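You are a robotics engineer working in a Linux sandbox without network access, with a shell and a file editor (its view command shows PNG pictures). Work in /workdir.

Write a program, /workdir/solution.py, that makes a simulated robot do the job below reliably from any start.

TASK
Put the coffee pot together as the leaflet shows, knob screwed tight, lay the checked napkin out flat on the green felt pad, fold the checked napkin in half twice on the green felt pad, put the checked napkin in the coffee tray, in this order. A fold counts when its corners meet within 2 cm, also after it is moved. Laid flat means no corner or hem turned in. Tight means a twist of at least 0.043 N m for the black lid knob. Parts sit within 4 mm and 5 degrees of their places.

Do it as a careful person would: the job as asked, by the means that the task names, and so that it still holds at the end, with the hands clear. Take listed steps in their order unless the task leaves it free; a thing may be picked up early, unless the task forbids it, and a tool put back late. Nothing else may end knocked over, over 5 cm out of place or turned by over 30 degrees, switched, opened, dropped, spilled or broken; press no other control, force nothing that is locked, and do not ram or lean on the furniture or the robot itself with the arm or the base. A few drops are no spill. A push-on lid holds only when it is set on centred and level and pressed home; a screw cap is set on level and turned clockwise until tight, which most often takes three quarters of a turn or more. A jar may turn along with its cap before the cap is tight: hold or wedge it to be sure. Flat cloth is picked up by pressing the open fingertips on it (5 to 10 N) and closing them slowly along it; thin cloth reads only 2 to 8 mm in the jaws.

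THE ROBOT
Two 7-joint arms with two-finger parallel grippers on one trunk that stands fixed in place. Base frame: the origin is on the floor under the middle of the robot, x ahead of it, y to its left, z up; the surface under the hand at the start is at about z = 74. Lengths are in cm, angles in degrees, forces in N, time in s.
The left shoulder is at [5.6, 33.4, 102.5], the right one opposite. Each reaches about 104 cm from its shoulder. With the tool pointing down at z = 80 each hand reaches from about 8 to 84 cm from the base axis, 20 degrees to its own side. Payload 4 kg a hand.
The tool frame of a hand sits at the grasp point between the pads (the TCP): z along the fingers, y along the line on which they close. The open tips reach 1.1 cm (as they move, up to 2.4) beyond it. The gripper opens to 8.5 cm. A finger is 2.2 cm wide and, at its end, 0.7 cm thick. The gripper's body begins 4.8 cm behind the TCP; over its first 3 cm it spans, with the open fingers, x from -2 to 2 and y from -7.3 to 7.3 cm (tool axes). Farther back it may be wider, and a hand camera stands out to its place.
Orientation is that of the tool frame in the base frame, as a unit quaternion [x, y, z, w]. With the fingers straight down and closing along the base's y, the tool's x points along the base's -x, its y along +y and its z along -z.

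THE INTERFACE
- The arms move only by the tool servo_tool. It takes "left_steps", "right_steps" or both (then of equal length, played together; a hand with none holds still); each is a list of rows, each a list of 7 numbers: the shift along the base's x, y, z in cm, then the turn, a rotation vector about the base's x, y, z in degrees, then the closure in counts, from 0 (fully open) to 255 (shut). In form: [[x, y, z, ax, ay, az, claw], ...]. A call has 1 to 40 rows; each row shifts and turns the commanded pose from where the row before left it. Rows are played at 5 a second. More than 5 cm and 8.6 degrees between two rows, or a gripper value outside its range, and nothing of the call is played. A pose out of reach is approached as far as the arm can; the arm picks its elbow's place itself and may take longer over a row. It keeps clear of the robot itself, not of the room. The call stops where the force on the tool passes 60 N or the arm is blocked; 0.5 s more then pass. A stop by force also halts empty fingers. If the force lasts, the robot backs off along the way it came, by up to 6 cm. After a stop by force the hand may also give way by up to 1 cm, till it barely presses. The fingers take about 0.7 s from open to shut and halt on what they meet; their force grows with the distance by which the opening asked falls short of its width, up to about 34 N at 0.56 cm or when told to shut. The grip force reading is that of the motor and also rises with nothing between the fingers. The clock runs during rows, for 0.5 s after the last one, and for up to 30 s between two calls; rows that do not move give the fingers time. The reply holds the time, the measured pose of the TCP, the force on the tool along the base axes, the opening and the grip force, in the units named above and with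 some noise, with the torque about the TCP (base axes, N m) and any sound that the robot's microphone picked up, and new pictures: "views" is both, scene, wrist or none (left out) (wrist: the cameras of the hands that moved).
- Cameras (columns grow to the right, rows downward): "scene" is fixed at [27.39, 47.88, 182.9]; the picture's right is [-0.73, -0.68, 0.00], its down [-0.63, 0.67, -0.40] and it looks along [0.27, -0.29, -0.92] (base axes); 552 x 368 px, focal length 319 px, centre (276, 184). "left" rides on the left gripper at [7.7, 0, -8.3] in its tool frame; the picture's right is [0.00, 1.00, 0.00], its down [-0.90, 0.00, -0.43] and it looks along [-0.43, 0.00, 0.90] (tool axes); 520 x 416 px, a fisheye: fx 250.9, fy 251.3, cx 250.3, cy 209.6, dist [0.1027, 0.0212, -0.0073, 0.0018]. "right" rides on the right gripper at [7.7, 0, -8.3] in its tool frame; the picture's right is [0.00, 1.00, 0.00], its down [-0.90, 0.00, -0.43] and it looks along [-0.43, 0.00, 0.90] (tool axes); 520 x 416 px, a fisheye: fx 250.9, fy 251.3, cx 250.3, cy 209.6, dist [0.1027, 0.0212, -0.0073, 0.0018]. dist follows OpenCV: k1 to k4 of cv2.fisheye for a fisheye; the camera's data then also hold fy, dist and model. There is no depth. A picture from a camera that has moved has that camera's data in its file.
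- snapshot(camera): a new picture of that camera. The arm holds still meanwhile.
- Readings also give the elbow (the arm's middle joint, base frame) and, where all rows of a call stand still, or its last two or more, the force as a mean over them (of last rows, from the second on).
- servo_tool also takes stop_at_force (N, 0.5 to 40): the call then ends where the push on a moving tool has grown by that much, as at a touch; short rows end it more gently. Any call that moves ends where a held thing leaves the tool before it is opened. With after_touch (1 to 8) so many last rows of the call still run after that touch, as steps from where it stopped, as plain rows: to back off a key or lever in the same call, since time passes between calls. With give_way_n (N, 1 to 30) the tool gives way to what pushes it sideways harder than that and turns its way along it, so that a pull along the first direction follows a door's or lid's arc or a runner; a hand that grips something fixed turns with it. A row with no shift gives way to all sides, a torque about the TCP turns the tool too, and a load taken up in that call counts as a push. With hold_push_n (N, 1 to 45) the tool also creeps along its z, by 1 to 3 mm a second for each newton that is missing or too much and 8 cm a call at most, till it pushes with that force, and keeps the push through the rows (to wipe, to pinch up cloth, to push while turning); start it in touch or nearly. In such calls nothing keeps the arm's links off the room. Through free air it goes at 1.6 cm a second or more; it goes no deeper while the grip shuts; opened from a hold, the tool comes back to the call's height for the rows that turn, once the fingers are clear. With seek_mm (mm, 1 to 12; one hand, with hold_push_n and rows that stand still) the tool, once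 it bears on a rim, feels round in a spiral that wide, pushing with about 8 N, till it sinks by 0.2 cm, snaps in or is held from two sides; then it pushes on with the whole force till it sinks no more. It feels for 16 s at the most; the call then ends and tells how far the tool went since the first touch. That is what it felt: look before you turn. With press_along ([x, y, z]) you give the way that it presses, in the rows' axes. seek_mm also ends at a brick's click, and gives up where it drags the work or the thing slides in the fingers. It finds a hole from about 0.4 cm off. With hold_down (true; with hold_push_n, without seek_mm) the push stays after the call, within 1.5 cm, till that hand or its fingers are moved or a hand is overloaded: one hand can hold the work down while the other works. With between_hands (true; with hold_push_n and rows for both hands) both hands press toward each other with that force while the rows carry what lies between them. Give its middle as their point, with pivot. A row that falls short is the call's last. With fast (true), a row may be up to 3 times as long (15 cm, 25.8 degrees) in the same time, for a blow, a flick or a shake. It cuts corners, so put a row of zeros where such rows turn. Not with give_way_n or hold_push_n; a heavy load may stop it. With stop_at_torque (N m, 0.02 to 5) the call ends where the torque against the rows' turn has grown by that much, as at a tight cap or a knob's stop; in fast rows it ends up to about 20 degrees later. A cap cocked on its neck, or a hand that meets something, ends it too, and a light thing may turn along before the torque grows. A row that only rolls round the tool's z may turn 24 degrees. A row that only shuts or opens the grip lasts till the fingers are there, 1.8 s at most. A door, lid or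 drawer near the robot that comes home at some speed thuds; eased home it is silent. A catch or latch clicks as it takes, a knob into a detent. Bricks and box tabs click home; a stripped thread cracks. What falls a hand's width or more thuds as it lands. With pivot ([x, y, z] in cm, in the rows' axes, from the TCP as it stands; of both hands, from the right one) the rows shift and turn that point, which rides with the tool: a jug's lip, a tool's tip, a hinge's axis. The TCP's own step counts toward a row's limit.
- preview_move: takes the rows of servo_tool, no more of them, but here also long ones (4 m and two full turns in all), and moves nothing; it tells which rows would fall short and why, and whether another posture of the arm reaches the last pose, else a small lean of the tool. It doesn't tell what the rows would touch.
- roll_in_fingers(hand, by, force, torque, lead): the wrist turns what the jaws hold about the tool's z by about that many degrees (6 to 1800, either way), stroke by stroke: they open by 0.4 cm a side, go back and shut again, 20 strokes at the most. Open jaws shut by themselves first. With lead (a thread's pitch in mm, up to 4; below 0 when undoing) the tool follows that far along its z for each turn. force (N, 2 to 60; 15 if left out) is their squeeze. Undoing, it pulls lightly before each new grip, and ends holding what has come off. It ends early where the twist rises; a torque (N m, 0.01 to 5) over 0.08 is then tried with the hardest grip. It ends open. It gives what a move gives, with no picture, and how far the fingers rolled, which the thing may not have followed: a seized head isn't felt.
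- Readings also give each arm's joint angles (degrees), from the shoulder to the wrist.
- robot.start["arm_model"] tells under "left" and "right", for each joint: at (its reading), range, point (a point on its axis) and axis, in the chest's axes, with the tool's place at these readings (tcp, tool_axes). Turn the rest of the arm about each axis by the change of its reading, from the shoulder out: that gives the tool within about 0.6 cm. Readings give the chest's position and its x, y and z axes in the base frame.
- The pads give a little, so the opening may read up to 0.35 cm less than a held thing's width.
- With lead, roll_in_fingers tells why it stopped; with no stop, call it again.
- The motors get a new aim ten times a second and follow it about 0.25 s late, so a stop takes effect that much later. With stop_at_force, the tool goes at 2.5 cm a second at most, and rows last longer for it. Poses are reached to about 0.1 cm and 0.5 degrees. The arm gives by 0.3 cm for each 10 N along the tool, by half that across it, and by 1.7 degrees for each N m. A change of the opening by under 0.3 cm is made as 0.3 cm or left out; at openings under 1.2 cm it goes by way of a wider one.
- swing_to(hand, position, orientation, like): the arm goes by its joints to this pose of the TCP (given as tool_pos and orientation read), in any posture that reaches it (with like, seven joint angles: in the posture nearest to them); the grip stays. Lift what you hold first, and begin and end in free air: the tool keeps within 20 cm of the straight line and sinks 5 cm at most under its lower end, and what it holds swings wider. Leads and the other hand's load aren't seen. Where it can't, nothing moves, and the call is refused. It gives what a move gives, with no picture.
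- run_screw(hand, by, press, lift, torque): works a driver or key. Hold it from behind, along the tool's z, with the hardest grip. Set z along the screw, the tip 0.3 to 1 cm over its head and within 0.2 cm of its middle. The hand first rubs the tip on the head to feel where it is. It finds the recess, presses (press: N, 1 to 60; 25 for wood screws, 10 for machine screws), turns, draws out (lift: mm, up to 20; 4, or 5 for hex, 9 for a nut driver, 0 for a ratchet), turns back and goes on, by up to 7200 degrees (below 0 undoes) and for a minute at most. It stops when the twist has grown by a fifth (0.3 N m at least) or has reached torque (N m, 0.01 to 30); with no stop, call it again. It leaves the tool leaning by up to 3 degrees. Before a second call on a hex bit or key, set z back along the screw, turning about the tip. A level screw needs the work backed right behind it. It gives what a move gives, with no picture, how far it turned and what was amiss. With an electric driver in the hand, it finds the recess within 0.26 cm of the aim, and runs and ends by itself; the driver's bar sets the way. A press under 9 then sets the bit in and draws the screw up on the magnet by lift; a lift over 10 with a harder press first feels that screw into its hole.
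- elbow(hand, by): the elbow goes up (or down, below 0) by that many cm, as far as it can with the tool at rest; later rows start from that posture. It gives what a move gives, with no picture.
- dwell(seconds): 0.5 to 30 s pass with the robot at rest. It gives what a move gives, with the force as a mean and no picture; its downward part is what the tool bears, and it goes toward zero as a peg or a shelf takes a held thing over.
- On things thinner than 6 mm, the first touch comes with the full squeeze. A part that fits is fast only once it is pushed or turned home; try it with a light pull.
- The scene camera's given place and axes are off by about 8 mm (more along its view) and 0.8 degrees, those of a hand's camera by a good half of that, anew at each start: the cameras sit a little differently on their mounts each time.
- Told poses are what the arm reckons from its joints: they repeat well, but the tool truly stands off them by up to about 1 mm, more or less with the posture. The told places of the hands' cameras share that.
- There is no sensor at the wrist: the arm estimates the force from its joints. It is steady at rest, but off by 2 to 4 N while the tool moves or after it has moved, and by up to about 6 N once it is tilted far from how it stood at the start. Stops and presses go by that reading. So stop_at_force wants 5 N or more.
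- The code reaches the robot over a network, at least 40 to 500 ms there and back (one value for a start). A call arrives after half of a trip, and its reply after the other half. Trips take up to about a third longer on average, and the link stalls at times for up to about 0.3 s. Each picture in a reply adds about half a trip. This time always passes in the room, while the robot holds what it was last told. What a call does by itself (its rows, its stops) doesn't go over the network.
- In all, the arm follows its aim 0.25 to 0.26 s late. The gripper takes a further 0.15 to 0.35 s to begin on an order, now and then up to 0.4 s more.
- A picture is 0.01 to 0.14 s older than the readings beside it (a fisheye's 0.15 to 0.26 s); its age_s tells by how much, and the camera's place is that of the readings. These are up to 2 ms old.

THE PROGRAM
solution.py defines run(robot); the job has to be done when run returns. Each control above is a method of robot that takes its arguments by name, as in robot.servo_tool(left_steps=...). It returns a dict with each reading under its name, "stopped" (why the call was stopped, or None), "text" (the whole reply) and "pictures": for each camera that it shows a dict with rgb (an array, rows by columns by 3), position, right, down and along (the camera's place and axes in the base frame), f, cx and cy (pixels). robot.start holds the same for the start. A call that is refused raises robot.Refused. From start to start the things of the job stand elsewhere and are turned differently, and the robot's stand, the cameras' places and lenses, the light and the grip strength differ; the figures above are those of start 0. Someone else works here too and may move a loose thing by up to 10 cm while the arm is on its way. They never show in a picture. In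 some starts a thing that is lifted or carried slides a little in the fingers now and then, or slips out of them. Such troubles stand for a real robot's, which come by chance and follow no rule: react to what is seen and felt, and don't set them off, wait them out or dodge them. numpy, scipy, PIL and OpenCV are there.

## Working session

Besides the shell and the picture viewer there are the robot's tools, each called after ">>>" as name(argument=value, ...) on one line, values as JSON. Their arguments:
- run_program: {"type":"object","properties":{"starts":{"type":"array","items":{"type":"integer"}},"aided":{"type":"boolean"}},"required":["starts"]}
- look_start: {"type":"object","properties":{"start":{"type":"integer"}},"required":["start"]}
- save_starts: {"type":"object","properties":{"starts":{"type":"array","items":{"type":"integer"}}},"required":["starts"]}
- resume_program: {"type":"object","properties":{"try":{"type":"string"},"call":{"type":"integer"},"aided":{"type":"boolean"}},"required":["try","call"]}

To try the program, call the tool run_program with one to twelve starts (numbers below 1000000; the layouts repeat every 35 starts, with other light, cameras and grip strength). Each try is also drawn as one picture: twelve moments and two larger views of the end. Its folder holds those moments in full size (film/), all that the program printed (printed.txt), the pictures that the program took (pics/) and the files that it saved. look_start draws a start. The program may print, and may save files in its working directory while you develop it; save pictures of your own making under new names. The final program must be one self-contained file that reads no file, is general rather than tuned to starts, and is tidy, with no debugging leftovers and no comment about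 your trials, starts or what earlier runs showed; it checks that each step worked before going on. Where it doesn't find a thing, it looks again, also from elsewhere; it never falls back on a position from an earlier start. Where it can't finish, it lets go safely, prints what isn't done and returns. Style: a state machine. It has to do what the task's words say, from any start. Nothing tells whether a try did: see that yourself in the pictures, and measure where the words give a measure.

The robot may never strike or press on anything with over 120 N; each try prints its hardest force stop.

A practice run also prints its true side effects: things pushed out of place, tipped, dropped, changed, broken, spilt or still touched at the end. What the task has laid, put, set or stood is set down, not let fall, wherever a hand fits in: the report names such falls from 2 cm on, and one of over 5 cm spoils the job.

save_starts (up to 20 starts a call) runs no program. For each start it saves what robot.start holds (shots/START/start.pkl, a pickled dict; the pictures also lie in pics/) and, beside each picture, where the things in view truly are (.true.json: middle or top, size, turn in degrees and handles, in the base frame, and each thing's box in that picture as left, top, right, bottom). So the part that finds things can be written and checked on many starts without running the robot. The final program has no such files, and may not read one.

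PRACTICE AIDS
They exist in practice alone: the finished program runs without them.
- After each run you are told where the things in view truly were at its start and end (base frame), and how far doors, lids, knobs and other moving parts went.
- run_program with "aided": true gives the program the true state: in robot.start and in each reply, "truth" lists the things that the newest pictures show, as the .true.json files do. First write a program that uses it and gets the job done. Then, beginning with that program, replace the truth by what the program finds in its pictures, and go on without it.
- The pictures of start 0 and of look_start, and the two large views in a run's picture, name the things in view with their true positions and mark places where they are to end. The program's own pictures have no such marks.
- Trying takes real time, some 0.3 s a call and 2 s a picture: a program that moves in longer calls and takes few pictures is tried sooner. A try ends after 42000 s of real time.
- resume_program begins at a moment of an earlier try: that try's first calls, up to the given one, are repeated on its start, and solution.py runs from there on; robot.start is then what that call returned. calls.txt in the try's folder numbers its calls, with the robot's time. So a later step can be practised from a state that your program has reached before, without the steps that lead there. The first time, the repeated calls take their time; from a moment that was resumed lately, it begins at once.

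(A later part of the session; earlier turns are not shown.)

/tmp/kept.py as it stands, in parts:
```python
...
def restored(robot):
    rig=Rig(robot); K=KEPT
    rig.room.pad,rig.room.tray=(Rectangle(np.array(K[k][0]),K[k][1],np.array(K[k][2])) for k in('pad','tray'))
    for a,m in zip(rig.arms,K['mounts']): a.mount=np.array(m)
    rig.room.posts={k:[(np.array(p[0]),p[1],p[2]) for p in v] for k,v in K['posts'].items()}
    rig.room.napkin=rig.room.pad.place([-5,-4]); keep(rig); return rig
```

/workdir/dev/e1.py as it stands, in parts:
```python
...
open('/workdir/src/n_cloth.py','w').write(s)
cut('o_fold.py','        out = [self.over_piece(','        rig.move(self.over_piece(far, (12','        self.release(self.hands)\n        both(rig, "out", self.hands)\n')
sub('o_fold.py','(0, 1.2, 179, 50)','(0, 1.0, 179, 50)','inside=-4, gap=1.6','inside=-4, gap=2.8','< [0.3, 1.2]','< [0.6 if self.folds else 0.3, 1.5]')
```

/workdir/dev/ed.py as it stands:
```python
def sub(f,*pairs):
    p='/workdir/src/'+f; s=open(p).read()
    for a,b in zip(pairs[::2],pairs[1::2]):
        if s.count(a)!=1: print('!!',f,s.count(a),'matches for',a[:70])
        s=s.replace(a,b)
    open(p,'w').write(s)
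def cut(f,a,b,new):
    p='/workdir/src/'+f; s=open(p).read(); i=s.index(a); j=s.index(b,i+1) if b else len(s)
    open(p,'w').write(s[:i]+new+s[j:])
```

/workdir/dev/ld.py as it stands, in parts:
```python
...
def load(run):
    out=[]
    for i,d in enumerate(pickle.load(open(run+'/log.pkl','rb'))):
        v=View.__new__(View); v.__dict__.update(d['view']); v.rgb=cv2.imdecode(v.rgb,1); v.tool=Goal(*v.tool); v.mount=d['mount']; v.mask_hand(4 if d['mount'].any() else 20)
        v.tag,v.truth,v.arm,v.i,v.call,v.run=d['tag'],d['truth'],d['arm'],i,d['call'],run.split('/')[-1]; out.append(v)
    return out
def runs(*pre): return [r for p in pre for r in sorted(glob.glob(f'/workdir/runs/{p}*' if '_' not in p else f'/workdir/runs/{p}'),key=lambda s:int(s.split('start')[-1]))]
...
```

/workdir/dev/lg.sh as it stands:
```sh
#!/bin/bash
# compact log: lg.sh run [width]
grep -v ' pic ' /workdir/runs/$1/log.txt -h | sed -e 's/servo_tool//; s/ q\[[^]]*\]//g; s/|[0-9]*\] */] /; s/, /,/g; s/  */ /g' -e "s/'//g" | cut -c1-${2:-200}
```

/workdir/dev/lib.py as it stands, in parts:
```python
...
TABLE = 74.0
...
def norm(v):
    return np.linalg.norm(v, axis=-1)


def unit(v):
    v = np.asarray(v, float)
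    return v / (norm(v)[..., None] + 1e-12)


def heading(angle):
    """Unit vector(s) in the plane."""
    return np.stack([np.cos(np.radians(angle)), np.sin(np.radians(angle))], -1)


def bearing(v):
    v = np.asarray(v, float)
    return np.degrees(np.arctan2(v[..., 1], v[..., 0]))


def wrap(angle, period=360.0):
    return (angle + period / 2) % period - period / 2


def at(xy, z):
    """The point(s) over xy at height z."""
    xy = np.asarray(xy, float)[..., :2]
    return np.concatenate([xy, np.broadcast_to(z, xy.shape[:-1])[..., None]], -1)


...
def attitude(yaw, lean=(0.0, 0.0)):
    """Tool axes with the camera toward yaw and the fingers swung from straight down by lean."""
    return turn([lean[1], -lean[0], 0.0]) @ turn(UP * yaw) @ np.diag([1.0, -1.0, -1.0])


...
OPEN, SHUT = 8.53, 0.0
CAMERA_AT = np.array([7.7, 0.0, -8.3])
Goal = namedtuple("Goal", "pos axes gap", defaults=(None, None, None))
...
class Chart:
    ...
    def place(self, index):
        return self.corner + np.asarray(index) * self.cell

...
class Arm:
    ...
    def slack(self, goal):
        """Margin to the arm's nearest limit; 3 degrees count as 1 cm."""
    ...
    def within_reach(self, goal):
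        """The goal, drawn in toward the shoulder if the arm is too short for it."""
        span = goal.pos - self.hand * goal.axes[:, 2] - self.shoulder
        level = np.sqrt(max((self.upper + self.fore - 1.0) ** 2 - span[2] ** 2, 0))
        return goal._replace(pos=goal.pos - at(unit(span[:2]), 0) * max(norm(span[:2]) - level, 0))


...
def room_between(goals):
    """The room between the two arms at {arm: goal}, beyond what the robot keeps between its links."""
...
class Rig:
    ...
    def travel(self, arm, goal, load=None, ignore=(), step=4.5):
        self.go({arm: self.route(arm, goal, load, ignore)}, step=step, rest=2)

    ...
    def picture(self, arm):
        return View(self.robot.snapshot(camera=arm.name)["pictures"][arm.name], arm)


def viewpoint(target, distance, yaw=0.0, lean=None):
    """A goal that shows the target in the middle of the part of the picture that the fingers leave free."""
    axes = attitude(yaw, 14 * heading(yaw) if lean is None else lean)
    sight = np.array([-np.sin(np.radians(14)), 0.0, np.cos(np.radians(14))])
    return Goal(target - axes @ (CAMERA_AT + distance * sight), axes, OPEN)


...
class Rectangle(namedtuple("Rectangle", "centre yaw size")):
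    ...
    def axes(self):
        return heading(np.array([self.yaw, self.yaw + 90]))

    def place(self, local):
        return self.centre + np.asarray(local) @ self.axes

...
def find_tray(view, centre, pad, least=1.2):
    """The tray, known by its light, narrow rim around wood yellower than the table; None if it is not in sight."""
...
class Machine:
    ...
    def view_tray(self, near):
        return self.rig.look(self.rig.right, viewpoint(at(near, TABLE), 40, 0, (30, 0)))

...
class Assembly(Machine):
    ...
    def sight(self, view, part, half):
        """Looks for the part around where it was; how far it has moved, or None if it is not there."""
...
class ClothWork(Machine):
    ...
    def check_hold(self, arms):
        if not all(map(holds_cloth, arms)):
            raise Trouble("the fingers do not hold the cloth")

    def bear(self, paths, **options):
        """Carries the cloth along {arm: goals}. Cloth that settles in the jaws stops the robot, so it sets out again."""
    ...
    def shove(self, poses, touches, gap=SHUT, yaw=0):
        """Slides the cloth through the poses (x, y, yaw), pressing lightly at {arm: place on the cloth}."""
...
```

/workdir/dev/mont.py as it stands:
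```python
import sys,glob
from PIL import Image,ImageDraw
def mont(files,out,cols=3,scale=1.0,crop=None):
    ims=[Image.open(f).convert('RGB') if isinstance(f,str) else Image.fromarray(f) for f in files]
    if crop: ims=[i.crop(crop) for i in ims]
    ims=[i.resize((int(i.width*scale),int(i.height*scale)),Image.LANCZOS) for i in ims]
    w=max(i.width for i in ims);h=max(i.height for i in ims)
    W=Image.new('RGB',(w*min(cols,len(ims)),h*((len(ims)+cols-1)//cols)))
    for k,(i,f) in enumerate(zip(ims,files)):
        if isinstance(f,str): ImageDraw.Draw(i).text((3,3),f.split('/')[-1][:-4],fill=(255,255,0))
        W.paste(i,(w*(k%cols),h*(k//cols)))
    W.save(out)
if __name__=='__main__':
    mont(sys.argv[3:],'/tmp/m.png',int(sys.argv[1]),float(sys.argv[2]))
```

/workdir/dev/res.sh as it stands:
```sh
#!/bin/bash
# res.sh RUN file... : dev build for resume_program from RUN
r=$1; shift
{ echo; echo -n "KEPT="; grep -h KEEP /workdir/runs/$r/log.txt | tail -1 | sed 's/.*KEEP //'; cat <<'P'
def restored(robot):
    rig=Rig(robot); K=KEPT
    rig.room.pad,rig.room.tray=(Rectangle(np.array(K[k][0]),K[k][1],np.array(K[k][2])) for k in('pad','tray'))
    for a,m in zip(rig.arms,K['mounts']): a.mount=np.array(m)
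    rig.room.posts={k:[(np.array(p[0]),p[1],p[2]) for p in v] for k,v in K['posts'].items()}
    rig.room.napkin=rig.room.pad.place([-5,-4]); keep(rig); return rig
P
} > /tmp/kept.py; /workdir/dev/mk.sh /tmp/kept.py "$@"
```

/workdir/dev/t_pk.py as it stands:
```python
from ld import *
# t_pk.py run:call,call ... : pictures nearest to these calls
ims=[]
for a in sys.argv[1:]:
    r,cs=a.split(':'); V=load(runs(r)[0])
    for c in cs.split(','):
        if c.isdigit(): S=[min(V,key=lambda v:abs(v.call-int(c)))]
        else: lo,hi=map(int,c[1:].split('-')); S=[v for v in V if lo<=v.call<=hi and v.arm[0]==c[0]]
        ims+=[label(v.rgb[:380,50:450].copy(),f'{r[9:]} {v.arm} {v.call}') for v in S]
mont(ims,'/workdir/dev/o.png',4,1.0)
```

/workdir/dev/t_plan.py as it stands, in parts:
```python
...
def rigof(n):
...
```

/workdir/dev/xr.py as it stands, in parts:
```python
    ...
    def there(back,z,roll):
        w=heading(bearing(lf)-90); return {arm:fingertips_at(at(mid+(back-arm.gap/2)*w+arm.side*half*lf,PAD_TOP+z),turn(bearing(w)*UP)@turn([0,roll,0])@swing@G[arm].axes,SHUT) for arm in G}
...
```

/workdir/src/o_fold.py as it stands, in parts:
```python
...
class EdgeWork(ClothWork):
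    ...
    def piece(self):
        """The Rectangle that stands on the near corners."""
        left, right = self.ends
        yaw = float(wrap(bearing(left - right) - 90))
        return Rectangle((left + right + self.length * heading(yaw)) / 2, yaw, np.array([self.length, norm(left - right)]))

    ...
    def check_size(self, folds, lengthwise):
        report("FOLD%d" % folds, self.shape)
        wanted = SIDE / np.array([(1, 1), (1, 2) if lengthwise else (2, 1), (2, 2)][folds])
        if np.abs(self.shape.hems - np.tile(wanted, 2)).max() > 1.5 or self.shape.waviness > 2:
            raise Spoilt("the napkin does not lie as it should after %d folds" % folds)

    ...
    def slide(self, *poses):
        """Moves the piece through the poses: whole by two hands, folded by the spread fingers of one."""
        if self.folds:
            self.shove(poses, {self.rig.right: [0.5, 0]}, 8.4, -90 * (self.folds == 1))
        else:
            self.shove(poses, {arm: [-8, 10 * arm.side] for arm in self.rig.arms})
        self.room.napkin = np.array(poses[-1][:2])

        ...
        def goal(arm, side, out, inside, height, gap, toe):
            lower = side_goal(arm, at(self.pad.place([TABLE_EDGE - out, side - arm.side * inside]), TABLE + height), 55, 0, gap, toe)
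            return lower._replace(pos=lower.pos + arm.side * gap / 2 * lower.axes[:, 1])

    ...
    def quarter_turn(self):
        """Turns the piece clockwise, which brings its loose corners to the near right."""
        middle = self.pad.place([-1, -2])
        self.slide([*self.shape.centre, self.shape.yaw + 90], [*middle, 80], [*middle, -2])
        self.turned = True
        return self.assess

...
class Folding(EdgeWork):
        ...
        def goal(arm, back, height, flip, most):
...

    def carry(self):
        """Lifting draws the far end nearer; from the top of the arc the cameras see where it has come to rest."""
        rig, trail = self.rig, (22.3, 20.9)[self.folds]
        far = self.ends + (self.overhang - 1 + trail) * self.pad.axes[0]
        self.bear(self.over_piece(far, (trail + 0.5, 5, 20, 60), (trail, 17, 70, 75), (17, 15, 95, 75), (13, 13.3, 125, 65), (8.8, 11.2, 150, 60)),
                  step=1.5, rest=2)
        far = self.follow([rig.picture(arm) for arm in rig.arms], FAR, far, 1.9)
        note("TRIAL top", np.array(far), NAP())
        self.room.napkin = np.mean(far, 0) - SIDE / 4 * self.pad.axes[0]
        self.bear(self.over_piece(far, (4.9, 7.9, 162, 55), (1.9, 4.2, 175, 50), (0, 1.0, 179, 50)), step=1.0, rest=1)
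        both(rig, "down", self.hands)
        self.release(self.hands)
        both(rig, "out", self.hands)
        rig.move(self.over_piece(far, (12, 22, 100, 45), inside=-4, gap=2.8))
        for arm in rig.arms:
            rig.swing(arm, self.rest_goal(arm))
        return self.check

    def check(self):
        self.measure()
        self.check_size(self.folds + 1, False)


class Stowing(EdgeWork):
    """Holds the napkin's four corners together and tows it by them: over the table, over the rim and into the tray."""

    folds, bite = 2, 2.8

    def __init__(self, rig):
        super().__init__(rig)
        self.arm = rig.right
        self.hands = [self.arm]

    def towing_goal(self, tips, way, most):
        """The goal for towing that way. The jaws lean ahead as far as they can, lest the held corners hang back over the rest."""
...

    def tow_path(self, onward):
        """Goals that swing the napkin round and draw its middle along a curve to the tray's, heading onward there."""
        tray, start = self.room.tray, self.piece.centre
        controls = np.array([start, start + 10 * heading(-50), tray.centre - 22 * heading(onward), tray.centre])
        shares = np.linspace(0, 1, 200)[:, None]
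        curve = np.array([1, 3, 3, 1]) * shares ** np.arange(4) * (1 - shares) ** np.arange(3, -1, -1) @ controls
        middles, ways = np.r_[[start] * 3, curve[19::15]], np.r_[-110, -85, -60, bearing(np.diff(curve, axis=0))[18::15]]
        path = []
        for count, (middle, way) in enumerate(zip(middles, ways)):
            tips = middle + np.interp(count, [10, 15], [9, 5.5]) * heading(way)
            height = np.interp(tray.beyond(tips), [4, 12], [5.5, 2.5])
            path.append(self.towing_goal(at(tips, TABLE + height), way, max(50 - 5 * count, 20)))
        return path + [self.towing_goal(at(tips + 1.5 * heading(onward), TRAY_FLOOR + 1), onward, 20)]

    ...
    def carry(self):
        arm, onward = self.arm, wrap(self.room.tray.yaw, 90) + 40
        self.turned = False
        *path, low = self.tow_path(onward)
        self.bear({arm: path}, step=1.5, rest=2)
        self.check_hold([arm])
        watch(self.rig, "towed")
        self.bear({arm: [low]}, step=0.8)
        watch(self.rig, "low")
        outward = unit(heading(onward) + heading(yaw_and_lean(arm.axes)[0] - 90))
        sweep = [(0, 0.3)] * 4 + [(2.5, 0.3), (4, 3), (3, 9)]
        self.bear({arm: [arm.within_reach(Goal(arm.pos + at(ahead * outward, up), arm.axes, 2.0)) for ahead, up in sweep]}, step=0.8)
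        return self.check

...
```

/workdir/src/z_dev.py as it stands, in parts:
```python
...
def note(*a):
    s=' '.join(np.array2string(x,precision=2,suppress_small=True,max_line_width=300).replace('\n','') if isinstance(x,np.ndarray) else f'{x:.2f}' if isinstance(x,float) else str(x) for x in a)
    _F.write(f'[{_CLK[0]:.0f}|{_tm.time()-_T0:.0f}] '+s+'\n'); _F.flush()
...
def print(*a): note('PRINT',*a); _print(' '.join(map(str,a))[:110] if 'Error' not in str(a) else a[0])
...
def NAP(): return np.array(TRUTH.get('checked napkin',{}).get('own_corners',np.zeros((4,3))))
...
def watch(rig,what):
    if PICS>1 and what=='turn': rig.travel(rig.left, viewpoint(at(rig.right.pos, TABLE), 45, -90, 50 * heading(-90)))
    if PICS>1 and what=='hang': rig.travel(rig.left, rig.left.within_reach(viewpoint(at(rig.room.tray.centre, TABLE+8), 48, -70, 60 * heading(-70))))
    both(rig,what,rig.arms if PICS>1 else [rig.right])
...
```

View /workdir/dev/o.png

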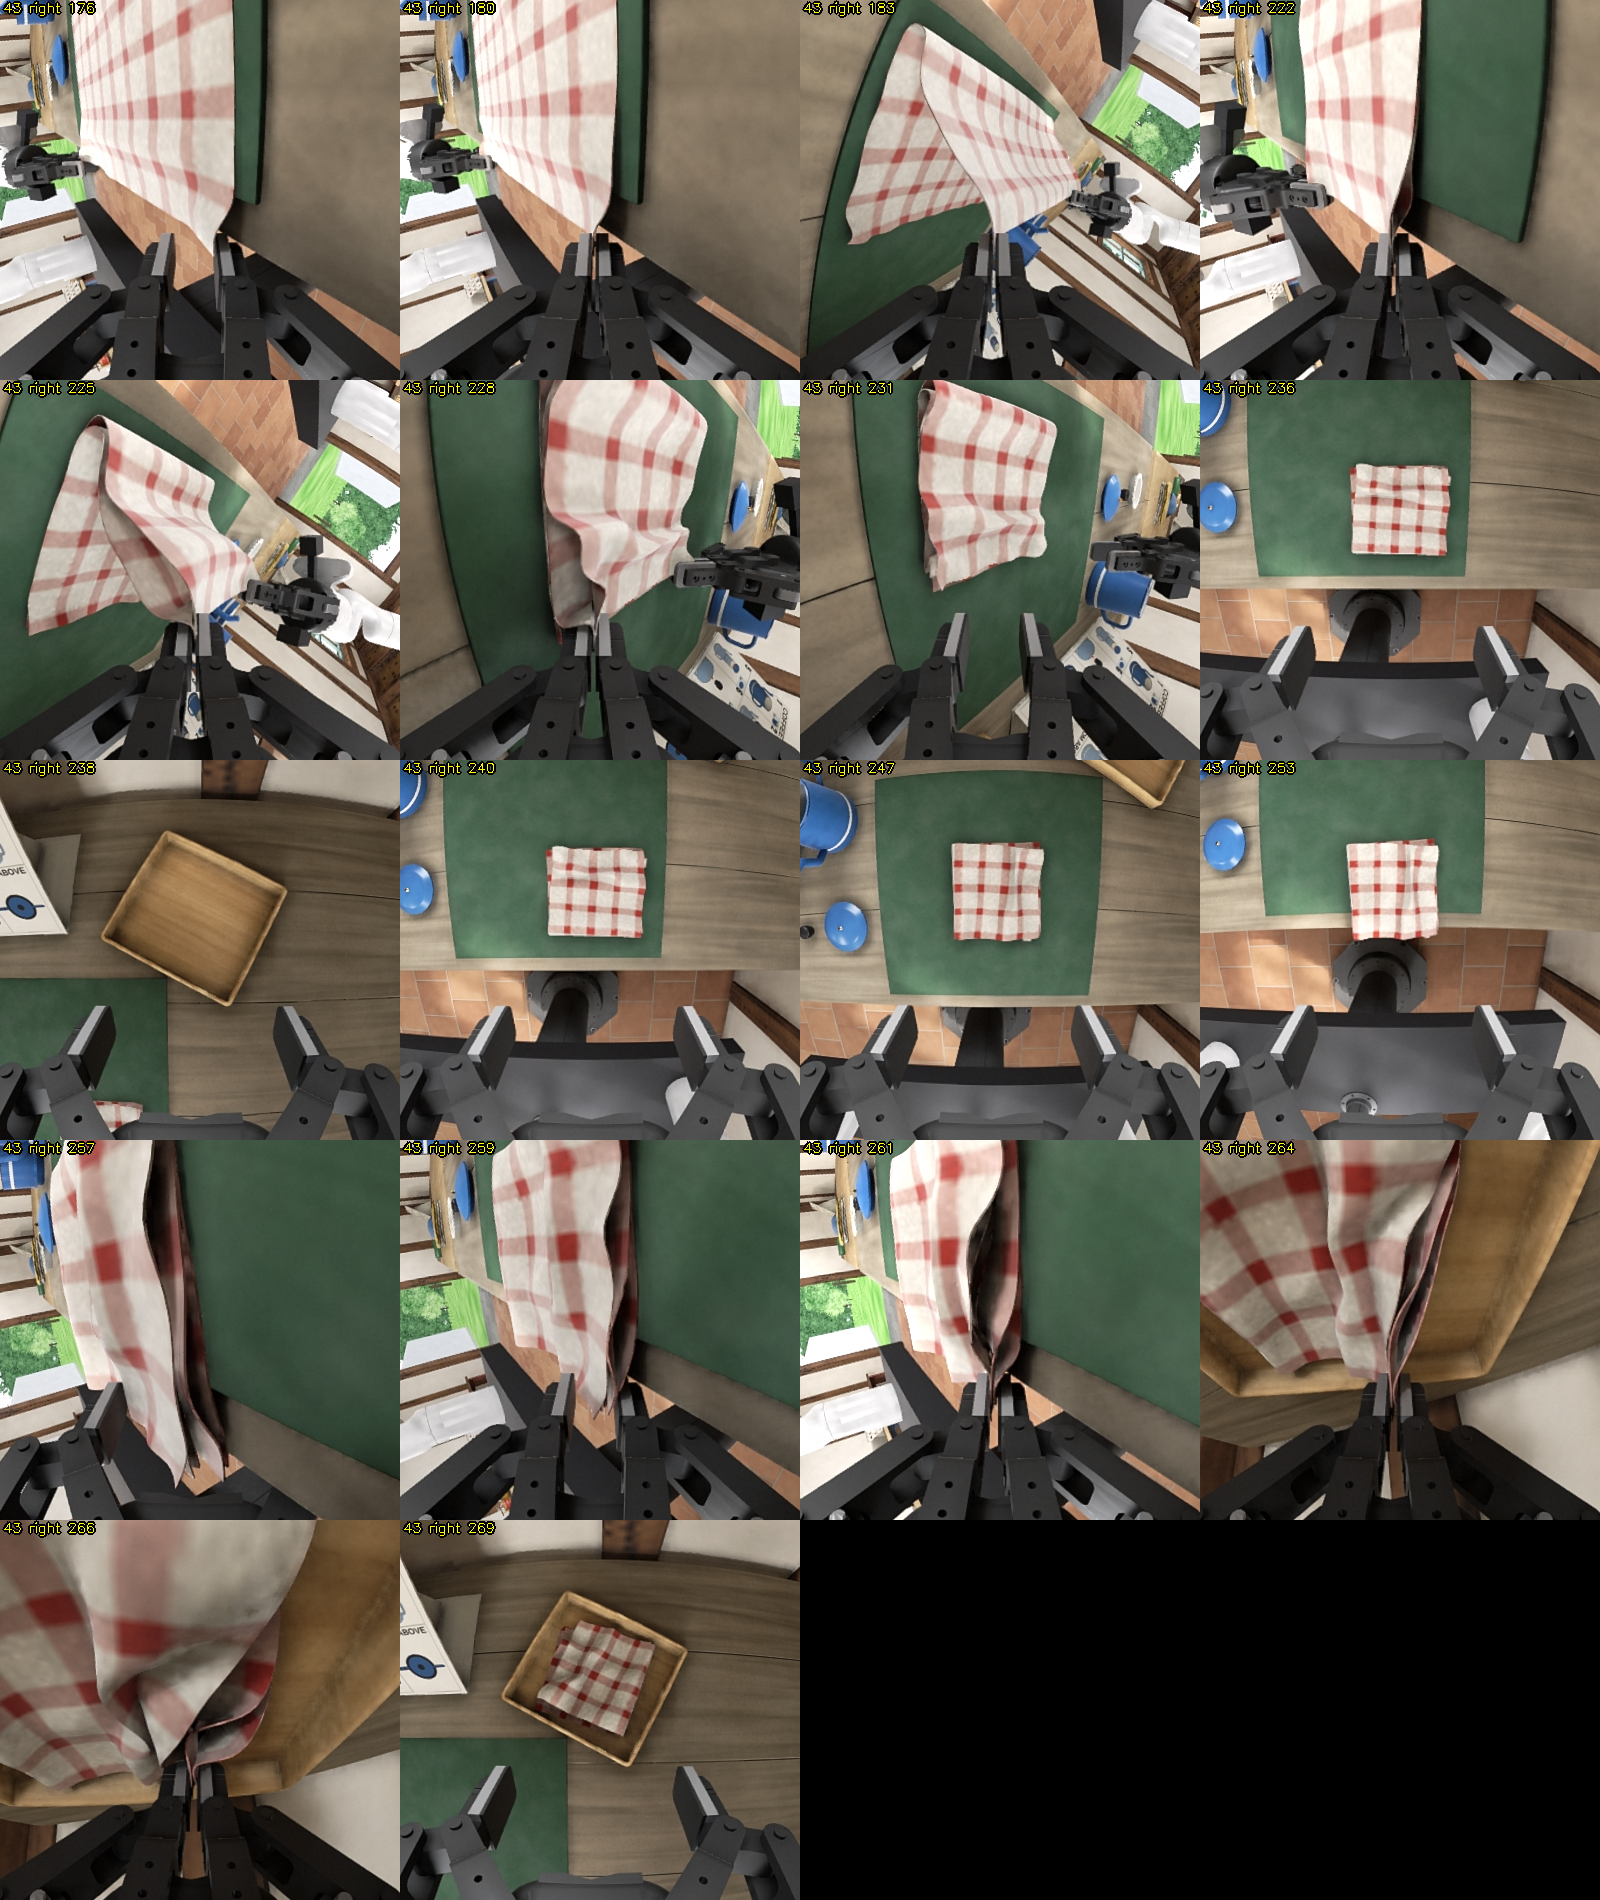

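```bash
cd /workdir; cat > /tmp/e.py <<'E'
import sys; sys.path.insert(0,'/workdir/dev')
from ed import *
sub('o_fold.py','''        """Moves the piece through the poses: whole by two hands, folded by the spread fingers of one."""''','''        """Moves the piece through the poses: folded by the spread fingers of one hand, whole by two hands at its leading end."""''',
'''            self.shove(poses, {arm: [-8, 10 * arm.side] for arm in self.rig.arms})''','''            lead = 8 if poses[-1][0] > poses[0][0] + 1 else -8
            self.shove(poses, {arm: [lead, 10 * arm.side] for arm in self.rig.arms})''',
'''middle = self.pad.place([-1, -2])''','''middle = self.pad.place([-0.5, -0.5])''',
'''        if np.abs(self.shape.hems - np.tile(wanted, 2)).max() > 1.5 or self.shape.waviness > 2:''','''        if np.abs(self.shape.hems - np.tile(wanted * 1.015, 2)).max() > 1.5 or self.shape.waviness > 2:''',
'''    def tow_path(self, onward):
        """Goals that swing the napkin round and draw its middle along a curve to the tray's, heading onward there."""
        tray, start = self.room.tray, self.piece.centre
''','''    def tow_path(self):
        """Goals that swing the napkin round, draw its middle along a curve to the tray's, and lower its corners there."""
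        tray, start, onward = self.room.tray, self.piece.centre, self.onward
''','''        self.hands = [self.arm]
''','''        self.hands = [self.arm]
        self.onward = None
''')
cut('o_fold.py','''    def carry(self):
        arm, onward = self.arm, wrap''','''        outward = unit(''','''    def carry(self):
        """Brings the left hand's camera to where it keeps the tray in sight."""
        left, tray = self.rig.left, self.room.tray
        way = bearing(tray.centre - self.pad.place([-20, 5]))
        self.rig.travel(left, left.within_reach(viewpoint(at(tray.centre, TABLE), 58, way, 52 * heading(way))))
        self.onward = wrap(tray.yaw, 90) + 40
        self.turned = False
        self.bear({self.arm: self.tow_path()[:9]}, step=1.5, rest=1)
        return self.tow

    def tow(self):
        """Goes on by a few stations toward where the tray is now."""
        arm, before = self.arm, self.room.tray
        tray = find_tray(self.rig.picture(self.rig.left), before.centre, self.pad, least=0.7)
        if tray and 1.5 < norm(tray.centre - before.centre) < 12:
            self.room.tray = tray
            self.onward += wrap(tray.yaw - before.yaw, 90)
        *path, last, _ = self.tow_path()
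        to_go = norm(arm.pos - last.pos)
        if to_go < 1:
            return self.lay_down
        ahead = [goal for goal in path if norm(goal.pos - last.pos) < to_go - 2] + [last]
        self.bear({arm: [Goal(at(arm.pos, max(arm.pos[2], ahead[0].pos[2])))] + ahead[:3]}, step=1.5, rest=2)
        self.check_hold([arm])
        return self.tow

    def lay_down(self):
        arm, onward = self.arm, self.onward
        watch(self.rig, "towed")
        self.bear({arm: self.tow_path()[-1:]}, step=0.8)
        watch(self.rig, "low")
''')
E
python3 /tmp/e.py; cat > dev/x3.py <<'E'

def run(robot):
    rig=restored(robot); S=Stowing(rig); S.ends=np.array([[34.05,-1.74],[34.01,-17.42]]); rig.right.asked_gap=SHUT
    st=S.carry
    while st!=S.check: note('STATE',st.__name__); st=st()
    S.view_tray(rig.room.tray.centre); note('TRAY',NAP())
E
dev/res.sh 079_start46 dev/x3.py
```

```text
2004 solution.py
```

>>> resume_program(try="079_start46", call=211, aided=true)

```text
start 46: the program ran to its end; ended at 550 s after 6 calls; force stops 0; side effects: checked napkin is still touched; picture: runs/080_start46/film.png
truly, at the start (base frame, cm): blue enamel pot middle [71.1, 21.6, 80.0], turned 2.0 degrees; filter chamber middle [74.5, 39.7, 78.0], turned -148.0 degrees; coffee tamper middle [48.2, 49.2, 76.7], turned -108.0 degrees; water sieve middle [48.1, 35.1, 74.9], turned -69.0 degrees; enamel lid middle [42.0, 20.2, 75.5], turned -169.0 degrees; black lid knob middle [58.9, 41.3, 75.1], turned 66.0 degrees; checked napkin middle [49.3, -39.8, 75.9], its own corners [[46.1, -30.7, 74.1], [40.6, -36.5, 74.1], [53.1, -41.2, 78.1], [56.5, -35.7, 74.7]], 20% lying open; green felt pad top [58.0, -4.7, 74.4], turned -90.0 degrees; coffee tray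 top [88.7, -34.3, 74.5], turned -57.0 degrees
truly, at the end (base frame, cm): blue enamel pot middle [72.0, 26.5, 80.0], turned 2.0 degrees; filter chamber middle [74.5, 39.7, 78.0], turned -148.0 degrees; coffee tamper middle [48.2, 49.2, 76.7], turned -108.0 degrees; water sieve middle [48.1, 35.1, 74.9], turned -69.0 degrees; enamel lid middle [42.0, 20.2, 75.5], turned -169.0 degrees; black lid knob middle [58.9, 41.3, 75.1], turned 66.0 degrees; checked napkin middle [47.7, -16.1, 75.1], its own corners [[53.0, -21.8, 79.2], [52.5, -23.1, 79.0], [53.4, -21.4, 79.5], [53.1, -22.2, 79.4]], 25% lying open; green felt pad top [58.0, -4.7, 74.4], turned -90.0 degrees; coffee tray top [88.7, -34.3, 74.5], turned -57.0 degrees; coffee tray middle [88.7, -34.3, 75.5], turned -57.0 degrees
Traceback (most recent call last):
  File "solution.py", line 1984, in run
    try: _run(_Spy(robot))
```

```bash
cd /workdir; dev/lg.sh 080_start46 230 | tail -32; cd dev; python3 t_pk.py 080_start46:l0-300,r0-300
```

```text
[548] #4 |r [52.96,-22.13,79.21] F[-2.7,-0.1,-0.6] T-0.03 g0.27 E-35 
[549] #5 |r [52.96,-22.13,79.22] F[-2.7,-0.3,-0.3] T-0.04 g0.27 E-35 
[550] #6 |r [52.96,-22.13,79.22] F[-2.8,-0.3,-0.4] T-0.04 g0.27 E-35 
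[550] Traceback (most recent call last):
 File "solution.py",line 1984,in run
 try: _run(_Spy(robot))
 ~~~~^^^^^^^^^^^^^
 File "solution.py",line 1929,in run
 while st!=S.check: note(STATE,st.__name__); st=st()
 ~~^^
 File "solution.py",line 1818,in carry
 self.bear({self.arm: self.tow_path()[:9]},step=1.5,rest=1)
 ~~~~~~~~~^^^^^^^^^^^^^^^^^^^^^^^^^^^^^^^^^^^^^^^^^^^^^^^^^^^
 File "solution.py",line 1339,in bear
 raise Trouble(stopped)
<run_path>.Trouble: the move fell short

[550] PRINT Traceback (most recent call last):
 File "solution.py",line 1984,in run
 try: _run(_Spy(robot))
 ~~~~^^^^^^^^^^^^^
 File "solution.py",line 1929,in run
 while st!=S.check: note(STATE,st.__name__); st=st()
 ~~^^
 File "solution.py",line 1818,in carry
 self.bear({self.arm: self.tow_path()[:9]},step=1.5,rest=1)
 ~~~~~~~~~^^^^^^^^^^^^^^^^^^^^^^^^^^^^^^^^^^^^^^^^^^^^^^^^^^^
 File "solution.py",line 1339,in bear
 raise Trouble(stopped)
<run_path>.Trouble: the move fell short

[550] endTraceback (most recent call last):
  File "/workdir/dev/t_pk.py", line 10, in <module>
    mont(ims,'/workdir/dev/o.png',4,1.0)
    ~~~~^^^^^^^^^^^^^^^^^^^^^^^^^^^^^^^^
  File "/workdir/dev/mont.py", line 7, in mont
    w=max(i.width for i in ims);h=max(i.height for i in ims)
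ValueError: max() iterable argument is empty
```

```bash
cd /workdir; head -9 runs/080_start46/log.txt | tail -7 | cut -c1-700
```

```text
[535|869]    #1 servo_tool  |l [60.39, -15.18, 108.59] F[-2.2, 2.6, -0.6] T-0.19 g8.53 q[43, 28, -2, 85, 30, 18, -35] E20  
[545|923]    #2 servo_tool  |r [46.83, -17.73, 78.43] F[-1.3, 0.4, 0.0] T0.0 g0.27 q[-2, 78, -54, 56, 33, 106, 30] E-35  
[547|932]    #3 servo_tool  |r [52.55, -22.29, 79.31] F[-1.2, -0.2, 0.2] T-0.05 g0.27 q[-3, 78, -53, 47, 40, 110, 41] E-36  
[548|937]    #4 servo_tool  |r [52.96, -22.13, 79.21] F[-2.7, -0.1, -0.6] T-0.03 g0.27 q[-1, 78, -53, 47, 42, 110, 43] E-35  
[549|942]    #5 servo_tool  |r [52.96, -22.13, 79.22] F[-2.7, -0.3, -0.3] T-0.04 g0.27 q[-1, 78, -53, 47, 42, 110, 43] E-35  
[550|946]    #6 servo_tool  |r [52.96, -22.13, 79.22] F[-2.8, -0.3, -0.4] T-0.04 g0.27 q[-1, 78, -53, 47, 42, 110, 43] E-35  
[550|946] Traceback (most recent call last):
```

```bash
cd /workdir; python3 - <<'E'
import pickle,numpy as np
for n in range(0,20,2):
    p=pickle.load(open(f'shots/{n}/start.pkl','rb'))['pictures']['scene']; print(n,np.round(p['position']),np.round(p['along'],2),round(p['f']),[k for k in p])
E
cat > /tmp/e.py <<'E'
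import sys; sys.path.insert(0,'/workdir/dev')
from ed import *
sub('o_fold.py','''        way = bearing(tray.centre - self.pad.place([-20, 5]))
        self.rig.travel(left, left.within_reach(viewpoint(at(tray.centre, TABLE), 58, way, 52 * heading(way))))
''','''        way = bearing(tray.centre - self.pad.place([-20, 20]))
        self.rig.travel(left, left.within_reach(Goal(at(self.pad.place([-20, 20]), TABLE + 48), attitude(way, 55 * heading(way)), OPEN)))
''')
E
python3 /tmp/e.py; cat > dev/x3.py <<'E'

def run(robot):
    rig=restored(robot); S=Stowing(rig); S.ends=np.array([[34.05,-1.74],[34.01,-17.42]]); rig.right.asked_gap=SHUT
    st=S.carry; k=0
    while st!=S.check:
        note('STATE',st.__name__); cv2.imwrite('sc%d.png'%k,robot.snapshot(camera='scene')['pictures']['scene']['rgb'][...,::-1]); k+=1; st=st()
    S.view_tray(rig.room.tray.centre); note('TRAY',NAP())
E
dev/res.sh 079_start46 dev/x3.py
```

```text
0 [ 27.  48. 183.] [ 0.27 -0.29 -0.92] 319 ['position', 'right', 'down', 'along', 'f', 'cx', 'cy', 'age_s', 'rgb']
2 [ 18.  11. 185.] [ 0.37  0.03 -0.93] 454 ['position', 'right', 'down', 'along', 'f', 'cx', 'cy', 'age_s', 'rgb']
4 [ 38.  37. 185.] [ 0.16 -0.32 -0.93] 325 ['position', 'right', 'down', 'along', 'f', 'cx', 'cy', 'age_s', 'rgb']
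6 [  7. 118. 221.] [ 0.26 -0.6  -0.76] 506 ['position', 'right', 'down', 'along', 'f', 'cx', 'cy', 'age_s', 'rgb']
8 [ 30. -21. 191.] [ 0.25  0.16 -0.95] 398 ['position', 'right', 'down', 'along', 'f', 'cx', 'cy', 'age_s', 'rgb']
10 [ 12.  83. 148.] [ 0.5  -0.54 -0.68] 393 ['position', 'right', 'down', 'along', 'f', 'cx', 'cy', 'age_s', 'rgb']
12 [ 35. -19. 189.] [ 0.2   0.21 -0.96] 355 ['position', 'right', 'down', 'along', 'f', 'cx', 'cy', 'age_s', 'rgb']
14 [ 21.  31. 223.] [ 0.25 -0.23 -0.94] 459 ['position', 'right', 'down', 'along', 'f', 'cx', 'cy', 'age_s', 'rgb']
16 [ 25.  21. 189.] [ 0.29 -0.15 -0.95] 340 ['position', 'right', 'down', 'along', 'f', 'cx', 'cy', 'age_s', 'rgb']
18 [ 29.  88. 156.] [ 0.3  -0.62 -0.72] 338 ['position', 'right', 'down', 'along', 'f', 'cx', 'cy', 'age_s', 'rgb']
2005 solution.py
```

>>> resume_program(try="079_start46", call=211, aided=true)

```text
start 46: the program ran to its end; ended at 532 s after 1 calls; force stops 0; side effects: checked napkin is still touched; picture: runs/081_start46/film.png
truly, at the start (base frame, cm): blue enamel pot middle [71.1, 21.6, 80.0], turned 2.0 degrees; filter chamber middle [74.5, 39.7, 78.0], turned -148.0 degrees; coffee tamper middle [48.2, 49.2, 76.7], turned -108.0 degrees; water sieve middle [48.1, 35.1, 74.9], turned -69.0 degrees; enamel lid middle [42.0, 20.2, 75.5], turned -169.0 degrees; black lid knob middle [58.9, 41.3, 75.1], turned 66.0 degrees; checked napkin middle [49.3, -39.8, 75.9], its own corners [[46.1, -30.7, 74.1], [40.6, -36.5, 74.1], [53.1, -41.2, 78.1], [56.5, -35.7, 74.7]], 20% lying open; green felt pad top [58.0, -4.7, 74.4], turned -90.0 degrees; coffee tray top [88.7, -34.3, 74.5], turned -57.0 degrees
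truly, at the end (base frame, cm): blue enamel pot middle [72.0, 26.5, 80.0], turned 2.0 degrees; filter chamber middle [74.5, 39.7, 78.0], turned -148.0 degrees; coffee tamper middle [48.2, 49.2, 76.7], turned -108.0 degrees; water sieve middle [48.1, 35.1, 74.9], turned -69.0 degrees; enamel lid middle [42.0, 20.2, 75.5], turned -169.0 degrees; black lid knob middle [58.9, 41.3, 75.1], turned 66.0 degrees; checked napkin middle [41.7, -9.6, 74.7], its own corners [[35.2, -16.5, 75.9], [34.0, -15.9, 75.4], [35.4, -16.9, 75.9], [34.8, -16.6, 75.9]], 26% lying open; green felt pad top [58.0, -4.7, 74.4], turned -90.0 degrees; coffee tray top [88.7, -34.3, 74.5], turned -57.0 degrees
n carry
    self.rig.travel(left, left.within_reach(Goal(at(self.pad.place([-20, 20]), TABLE + 48), attitude(w
```

```bash
cd /workdir; dev/lg.sh 081_start46 200 | tail -32; cd dev; python3 - <<'E'
from ld import *
V=load(runs('081')[0])
mont([cv2.imread(f)[...,::-1].copy() for f in sorted(glob.glob('../runs/081_start46/sc*.png'))]+[v.rgb for v in V if v.arm=='left']+[V[-1].rgb],'o.png',3,1.0)
E
```

```text
[0] KEEP {pad: [[58.02488859448155,-4.756068045973405],0.07761002019585254,[38.93742133356099,38.43892754416701]],tray: [[88.42766305553499,-34.30635014562989],-56,[22.5,21.0]],mounts: [[-0.0295366947
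[0] STATE carry
[0] Traceback (most recent call last):
 File "solution.py",line 1985,in run
 try: _run(_Spy(robot))
 ~~~~^^^^^^^^^^^^^
 File "solution.py",line 1930,in run
 note(STATE,st.__name__); cv2.imwrite(sc%d.png%k,robot.snapshot(camera=scene)[pictures][scene][rgb][...,::-1]); k+=1; st=st()
 ~~^^
 File "solution.py",line 1815,in carry
 self.rig.travel(left,left.within_reach(Goal(at(self.pad.place([-20,20]),TABLE + 48),attitude(way,55 * heading(way)),OPEN)))
 ~~~~~~~~~~~~~~~^^^^^^^^^^^^^^^^^^^^^^^^^^^^^^^^^^^^^^^^^^^^^^^^^^^^^^^^^^^^^^^^^^^^^^^^^^^^^^^^^^^^^^^^^^^^^^^^^^^^^^^^^^^^^^^^^^
 File "solution.py",line 449,in travel
 self.go({arm: self.route(arm,goal,load,ignore)},step=step,rest=2)
 ~~~~~~~~~~^^^^^^^^^^^^^^^^^^^^^^^^^
 File "solution.py",line 446,in route
 raise Trouble("no clear way for the %s hand" % arm.name)
<run_path>.Trouble: no clear way for the left hand

[0] PRINT n carry
 self.rig.travel(left,left.within_reach(Goal(at(self.pad.place([-20,20]),TABLE + 48),attitude(way,55 * heading(way)),OPEN)))
 ~~~~~~~~~~~~~~~^^^^^^^^^^^^^^^^^^^^^^^^^^^^^^^^^^^^^^^^^^^^^^^^^^^^^^^^^^^^^^^^^^^^^^^^^^^^^^^^^^^^^^^^^^^^^^^^^^^^^^^^^^^^^^^^^^
 File "solution.py",line 449,in travel
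 self.go({arm: self.route(arm,goal,load,ignore)},step=step,rest=2)
 ~~~~~~~~~~^^^^^^^^^^^^^^^^^^^^^^^^^
 File "solution.py",line 446,in route
 raise Trouble("no clear way for the %s hand" % arm.name)
<run_path>.Trouble: no clear way for the left hand

[0] endTraceback (most recent call last):
  File "<stdin>", line 3, in <module>
IndexError: list index out of range
```

```bash
cd /workdir/dev; cat > t_lo.py <<'E'
from t_plan import *
R=[]
for n in (0,3,5,7,8,11,13,14,15):
    rig=rigof(n); S=Stowing(rig); p=rig.room.pad; t=rig.room.tray
    S.ends=p.place([[-24.2,2.8],[-24.2,-12.8]]); S.onward=wrap(t.yaw,90)+40; R.append((rig,S,S.tow_path()))
for x,y,z,yaw,lean in [(x,y,z,yaw,lean) for x in(-10,0,10) for y in (15,22,29) for z in(45,55) for yaw,lean in((45,(20,-25)),)]:
    o=[]
    for rig,S,path in R:
        g=Goal(at(rig.room.pad.place([x,y]),TABLE+z),attitude(yaw,lean),OPEN); c=g.pos+g.axes@CAMERA_AT; d=at(rig.room.tray.centre,TABLE)-c
        o.append([rig.left.slack(g),min(room_between({rig.left:g,rig.right:h}) for h in path[::2]),-norm(d),np.degrees(np.arcsin(-unit(d)[2]))])
    print(x,y,z,np.round(np.min(o,0),1))
E
python3 t_lo.py
```

```text
-10 15 45 [ 10.9  15.6 -84.5  37.6]
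-10 15 55 [  5.5  21.2 -90.9  42.6]
-10 22 45 [  9.   21.7 -89.6  35.2]
-10 22 55 [  3.5  26.6 -95.7  40.1]
-10 29 45 [  7.1  28.3 -95.   32.9]
-10 29 55 [   1.5   32.5 -100.8   37.7]
0 15 45 [  9.7  14.5 -81.7  39.1]
0 15 55 [  2.5  22.4 -88.4  44.2]
0 22 45 [  8.9  19.3 -87.1  36.3]
0 22 55 [  2.2  26.4 -93.3  41.3]
0 29 45 [  6.9  25.  -92.7  33.8]
0 29 55 [  0.2  30.9 -98.6  38.7]
10 15 45 [  2.   14.3 -80.2  40. ]
10 15 55 [ -4.5  21.1 -87.   45.1]
10 22 45 [  1.6  19.1 -85.7  37. ]
10 22 55 [ -4.8  26.1 -92.1  42. ]
10 29 45 [  0.6  24.9 -91.4  34.4]
10 29 55 [ -5.7  30.8 -97.4  39.2]
```

```bash
cd /workdir; cat > /tmp/e.py <<'E'
import sys; sys.path.insert(0,'/workdir/dev')
from ed import *
sub('o_fold.py','''        left, tray = self.rig.left, self.room.tray
        way = bearing(tray.centre - self.pad.place([-20, 20]))
        self.rig.travel(left, left.within_reach(Goal(at(self.pad.place([-20, 20]), TABLE + 48), attitude(way, 55 * heading(way)), OPEN)))
        self.onward = wrap(tray.yaw, 90) + 40
''','''        self.rig.travel(self.rig.left, Goal(at(self.pad.place([-4, 12]), TABLE + 47), attitude(45, (25, -25)), OPEN))
        self.onward = wrap(self.room.tray.yaw, 90) + 40
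''')
E
python3 /tmp/e.py; sed -i "s/ cv2.imwrite.*k+=1;//" dev/x3.py; dev/res.sh 079_start46 dev/x3.py
```

```text
2003 solution.py
```

>>> resume_program(try="079_start46", call=211, aided=true)

```text
start 46: the program ran to its end; ended at 573 s after 16 calls; force stops 0; side effects: none; picture: runs/082_start46/film.png
truly, at the start (base frame, cm): blue enamel pot middle [71.1, 21.6, 80.0], turned 2.0 degrees; filter chamber middle [74.5, 39.7, 78.0], turned -148.0 degrees; coffee tamper middle [48.2, 49.2, 76.7], turned -108.0 degrees; water sieve middle [48.1, 35.1, 74.9], turned -69.0 degrees; enamel lid middle [42.0, 20.2, 75.5], turned -169.0 degrees; black lid knob middle [58.9, 41.3, 75.1], turned 66.0 degrees; checked napkin middle [49.3, -39.8, 75.9], its own corners [[46.1, -30.7, 74.1], [40.6, -36.5, 74.1], [53.1, -41.2, 78.1], [56.5, -35.7, 74.7]], 20% lying open; green felt pad top [58.0, -4.7, 74.4], turned -90.0 degrees; coffee tray top [88.7, -34.3, 74.5], turned -57.0 degrees
truly, at the end (base frame, cm): blue enamel pot middle [72.0, 26.5, 80.0], turned 2.0 degrees; filter chamber middle [74.5, 39.7, 78.0], turned -148.0 degrees; coffee tamper middle [48.2, 49.2, 76.7], turned -108.0 degrees; water sieve middle [48.1, 35.1, 74.9], turned -69.0 degrees; enamel lid middle [42.0, 20.2, 75.5], turned -169.0 degrees; black lid knob middle [58.9, 41.3, 75.1], turned 66.0 degrees; checked napkin middle [86.8, -32.7, 74.8], its own corners [[89.3, -23.1, 75.2], [90.9, -24.3, 75.0], [89.4, -22.5, 74.6], [89.6, -23.0, 75.3]], 26% lying open; green felt pad top [58.0, -4.7, 74.4], turned -90.0 degrees; coffee tray top [88.7, -34.3, 74.5], turned -57.0 degrees; coffee tray middle [88.7, -34.3, 75.5], turned -57.0 degrees
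```

```bash
cd /workdir; dev/lg.sh 082_start46 200 | tail -32; cd dev; python3 t_pk.py 082_start46:l0-300,r0-300
```

```text
[0] KEEP {pad: [[58.02488859448155,-4.756068045973405],0.07761002019585254,[38.93742133356099,38.43892754416701]],tray: [[88.42766305553499,-34.30635014562989],-56,[22.5,21.0]],mounts: [[-0.0295366947
[0] STATE carry
[534] #1 |l [53.97,7.27,121.01] F[0.7,3.0,-1.7] T-0.17 g8.53 E32 
[543] #2 |r [65.35,-32.02,80.1] F[-1.2,0.2,0.3] T-0.03 g0.27 E-25 
[545] #3 |r [71.07,-36.51,81.06] F[0.3,0.5,0.1] T-0.18 g0.27 E-28 
[545] STATE tow
[545] tray Rectangle(centre=array([ 88.62766306,-34.10635015]),yaw=-56,size=array([22.5,21. ])) 1.61
[550] #5 |r [84.08,-41.26,82.1] F[1.6,0.2,-1.4] T-0.34 g0.27 E-28 
[550] STATE tow
[550] tray Rectangle(centre=array([ 88.62766306,-34.10635015]),yaw=-56,size=array([22.5,21. ])) 1.26
[555] #7 |r [89.53,-32.16,82.02] F[1.2,0.6,-0.6] T-0.2 g0.27 E-23 
[555] STATE tow
[555] tray Rectangle(centre=array([123.82766306,-37.10635015]),yaw=-44,size=array([22.5,21. ])) 1.05
[558] #9 |r [88.93,-28.07,82.16] F[1.7,-0.6,0.8] T-0.27 g0.27 E-23 
[558] STATE tow
[558] tray Rectangle(centre=array([123.82766306,-37.10635015]),yaw=-44,size=array([22.5,21. ])) 0.97
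[558] STATE lay_down
[558] TRIAL towed [8.53,0.27] [[ 88.5 -28. 82.1] [ 90.1 -28.6 82.2] [ 88. -27.6 82.3] [ 88.7 -27.9 82.5]]
[562] #12 |r [89.37,-27.02,78.16] F[1.9,0.5,0.2] T-0.08 g0.27 E-26 
[562] TRIAL low [8.53,0.27] [[ 88.9 -27. 78.1] [ 90.5 -27.5 78. ] [ 88.4 -26.7 78.4] [ 89.1 -26.9 78.5]]
[567] #14 |r [90.12,-24.13,87.15] F[1.2,0.4,0.1] T-0.08 g2.0 E-25 
[573] #15 |r [75.03,-34.38,101.46] F[2.5,1.4,-0.5] T-0.18 g8.48 E-30 
[573] TRAY [[ 89.3 -23.1 75.2] [ 90.9 -24.3 75. ] [ 89.4 -22.5 74.6] [ 89.6 -23. 75.3]]
[573] end
```

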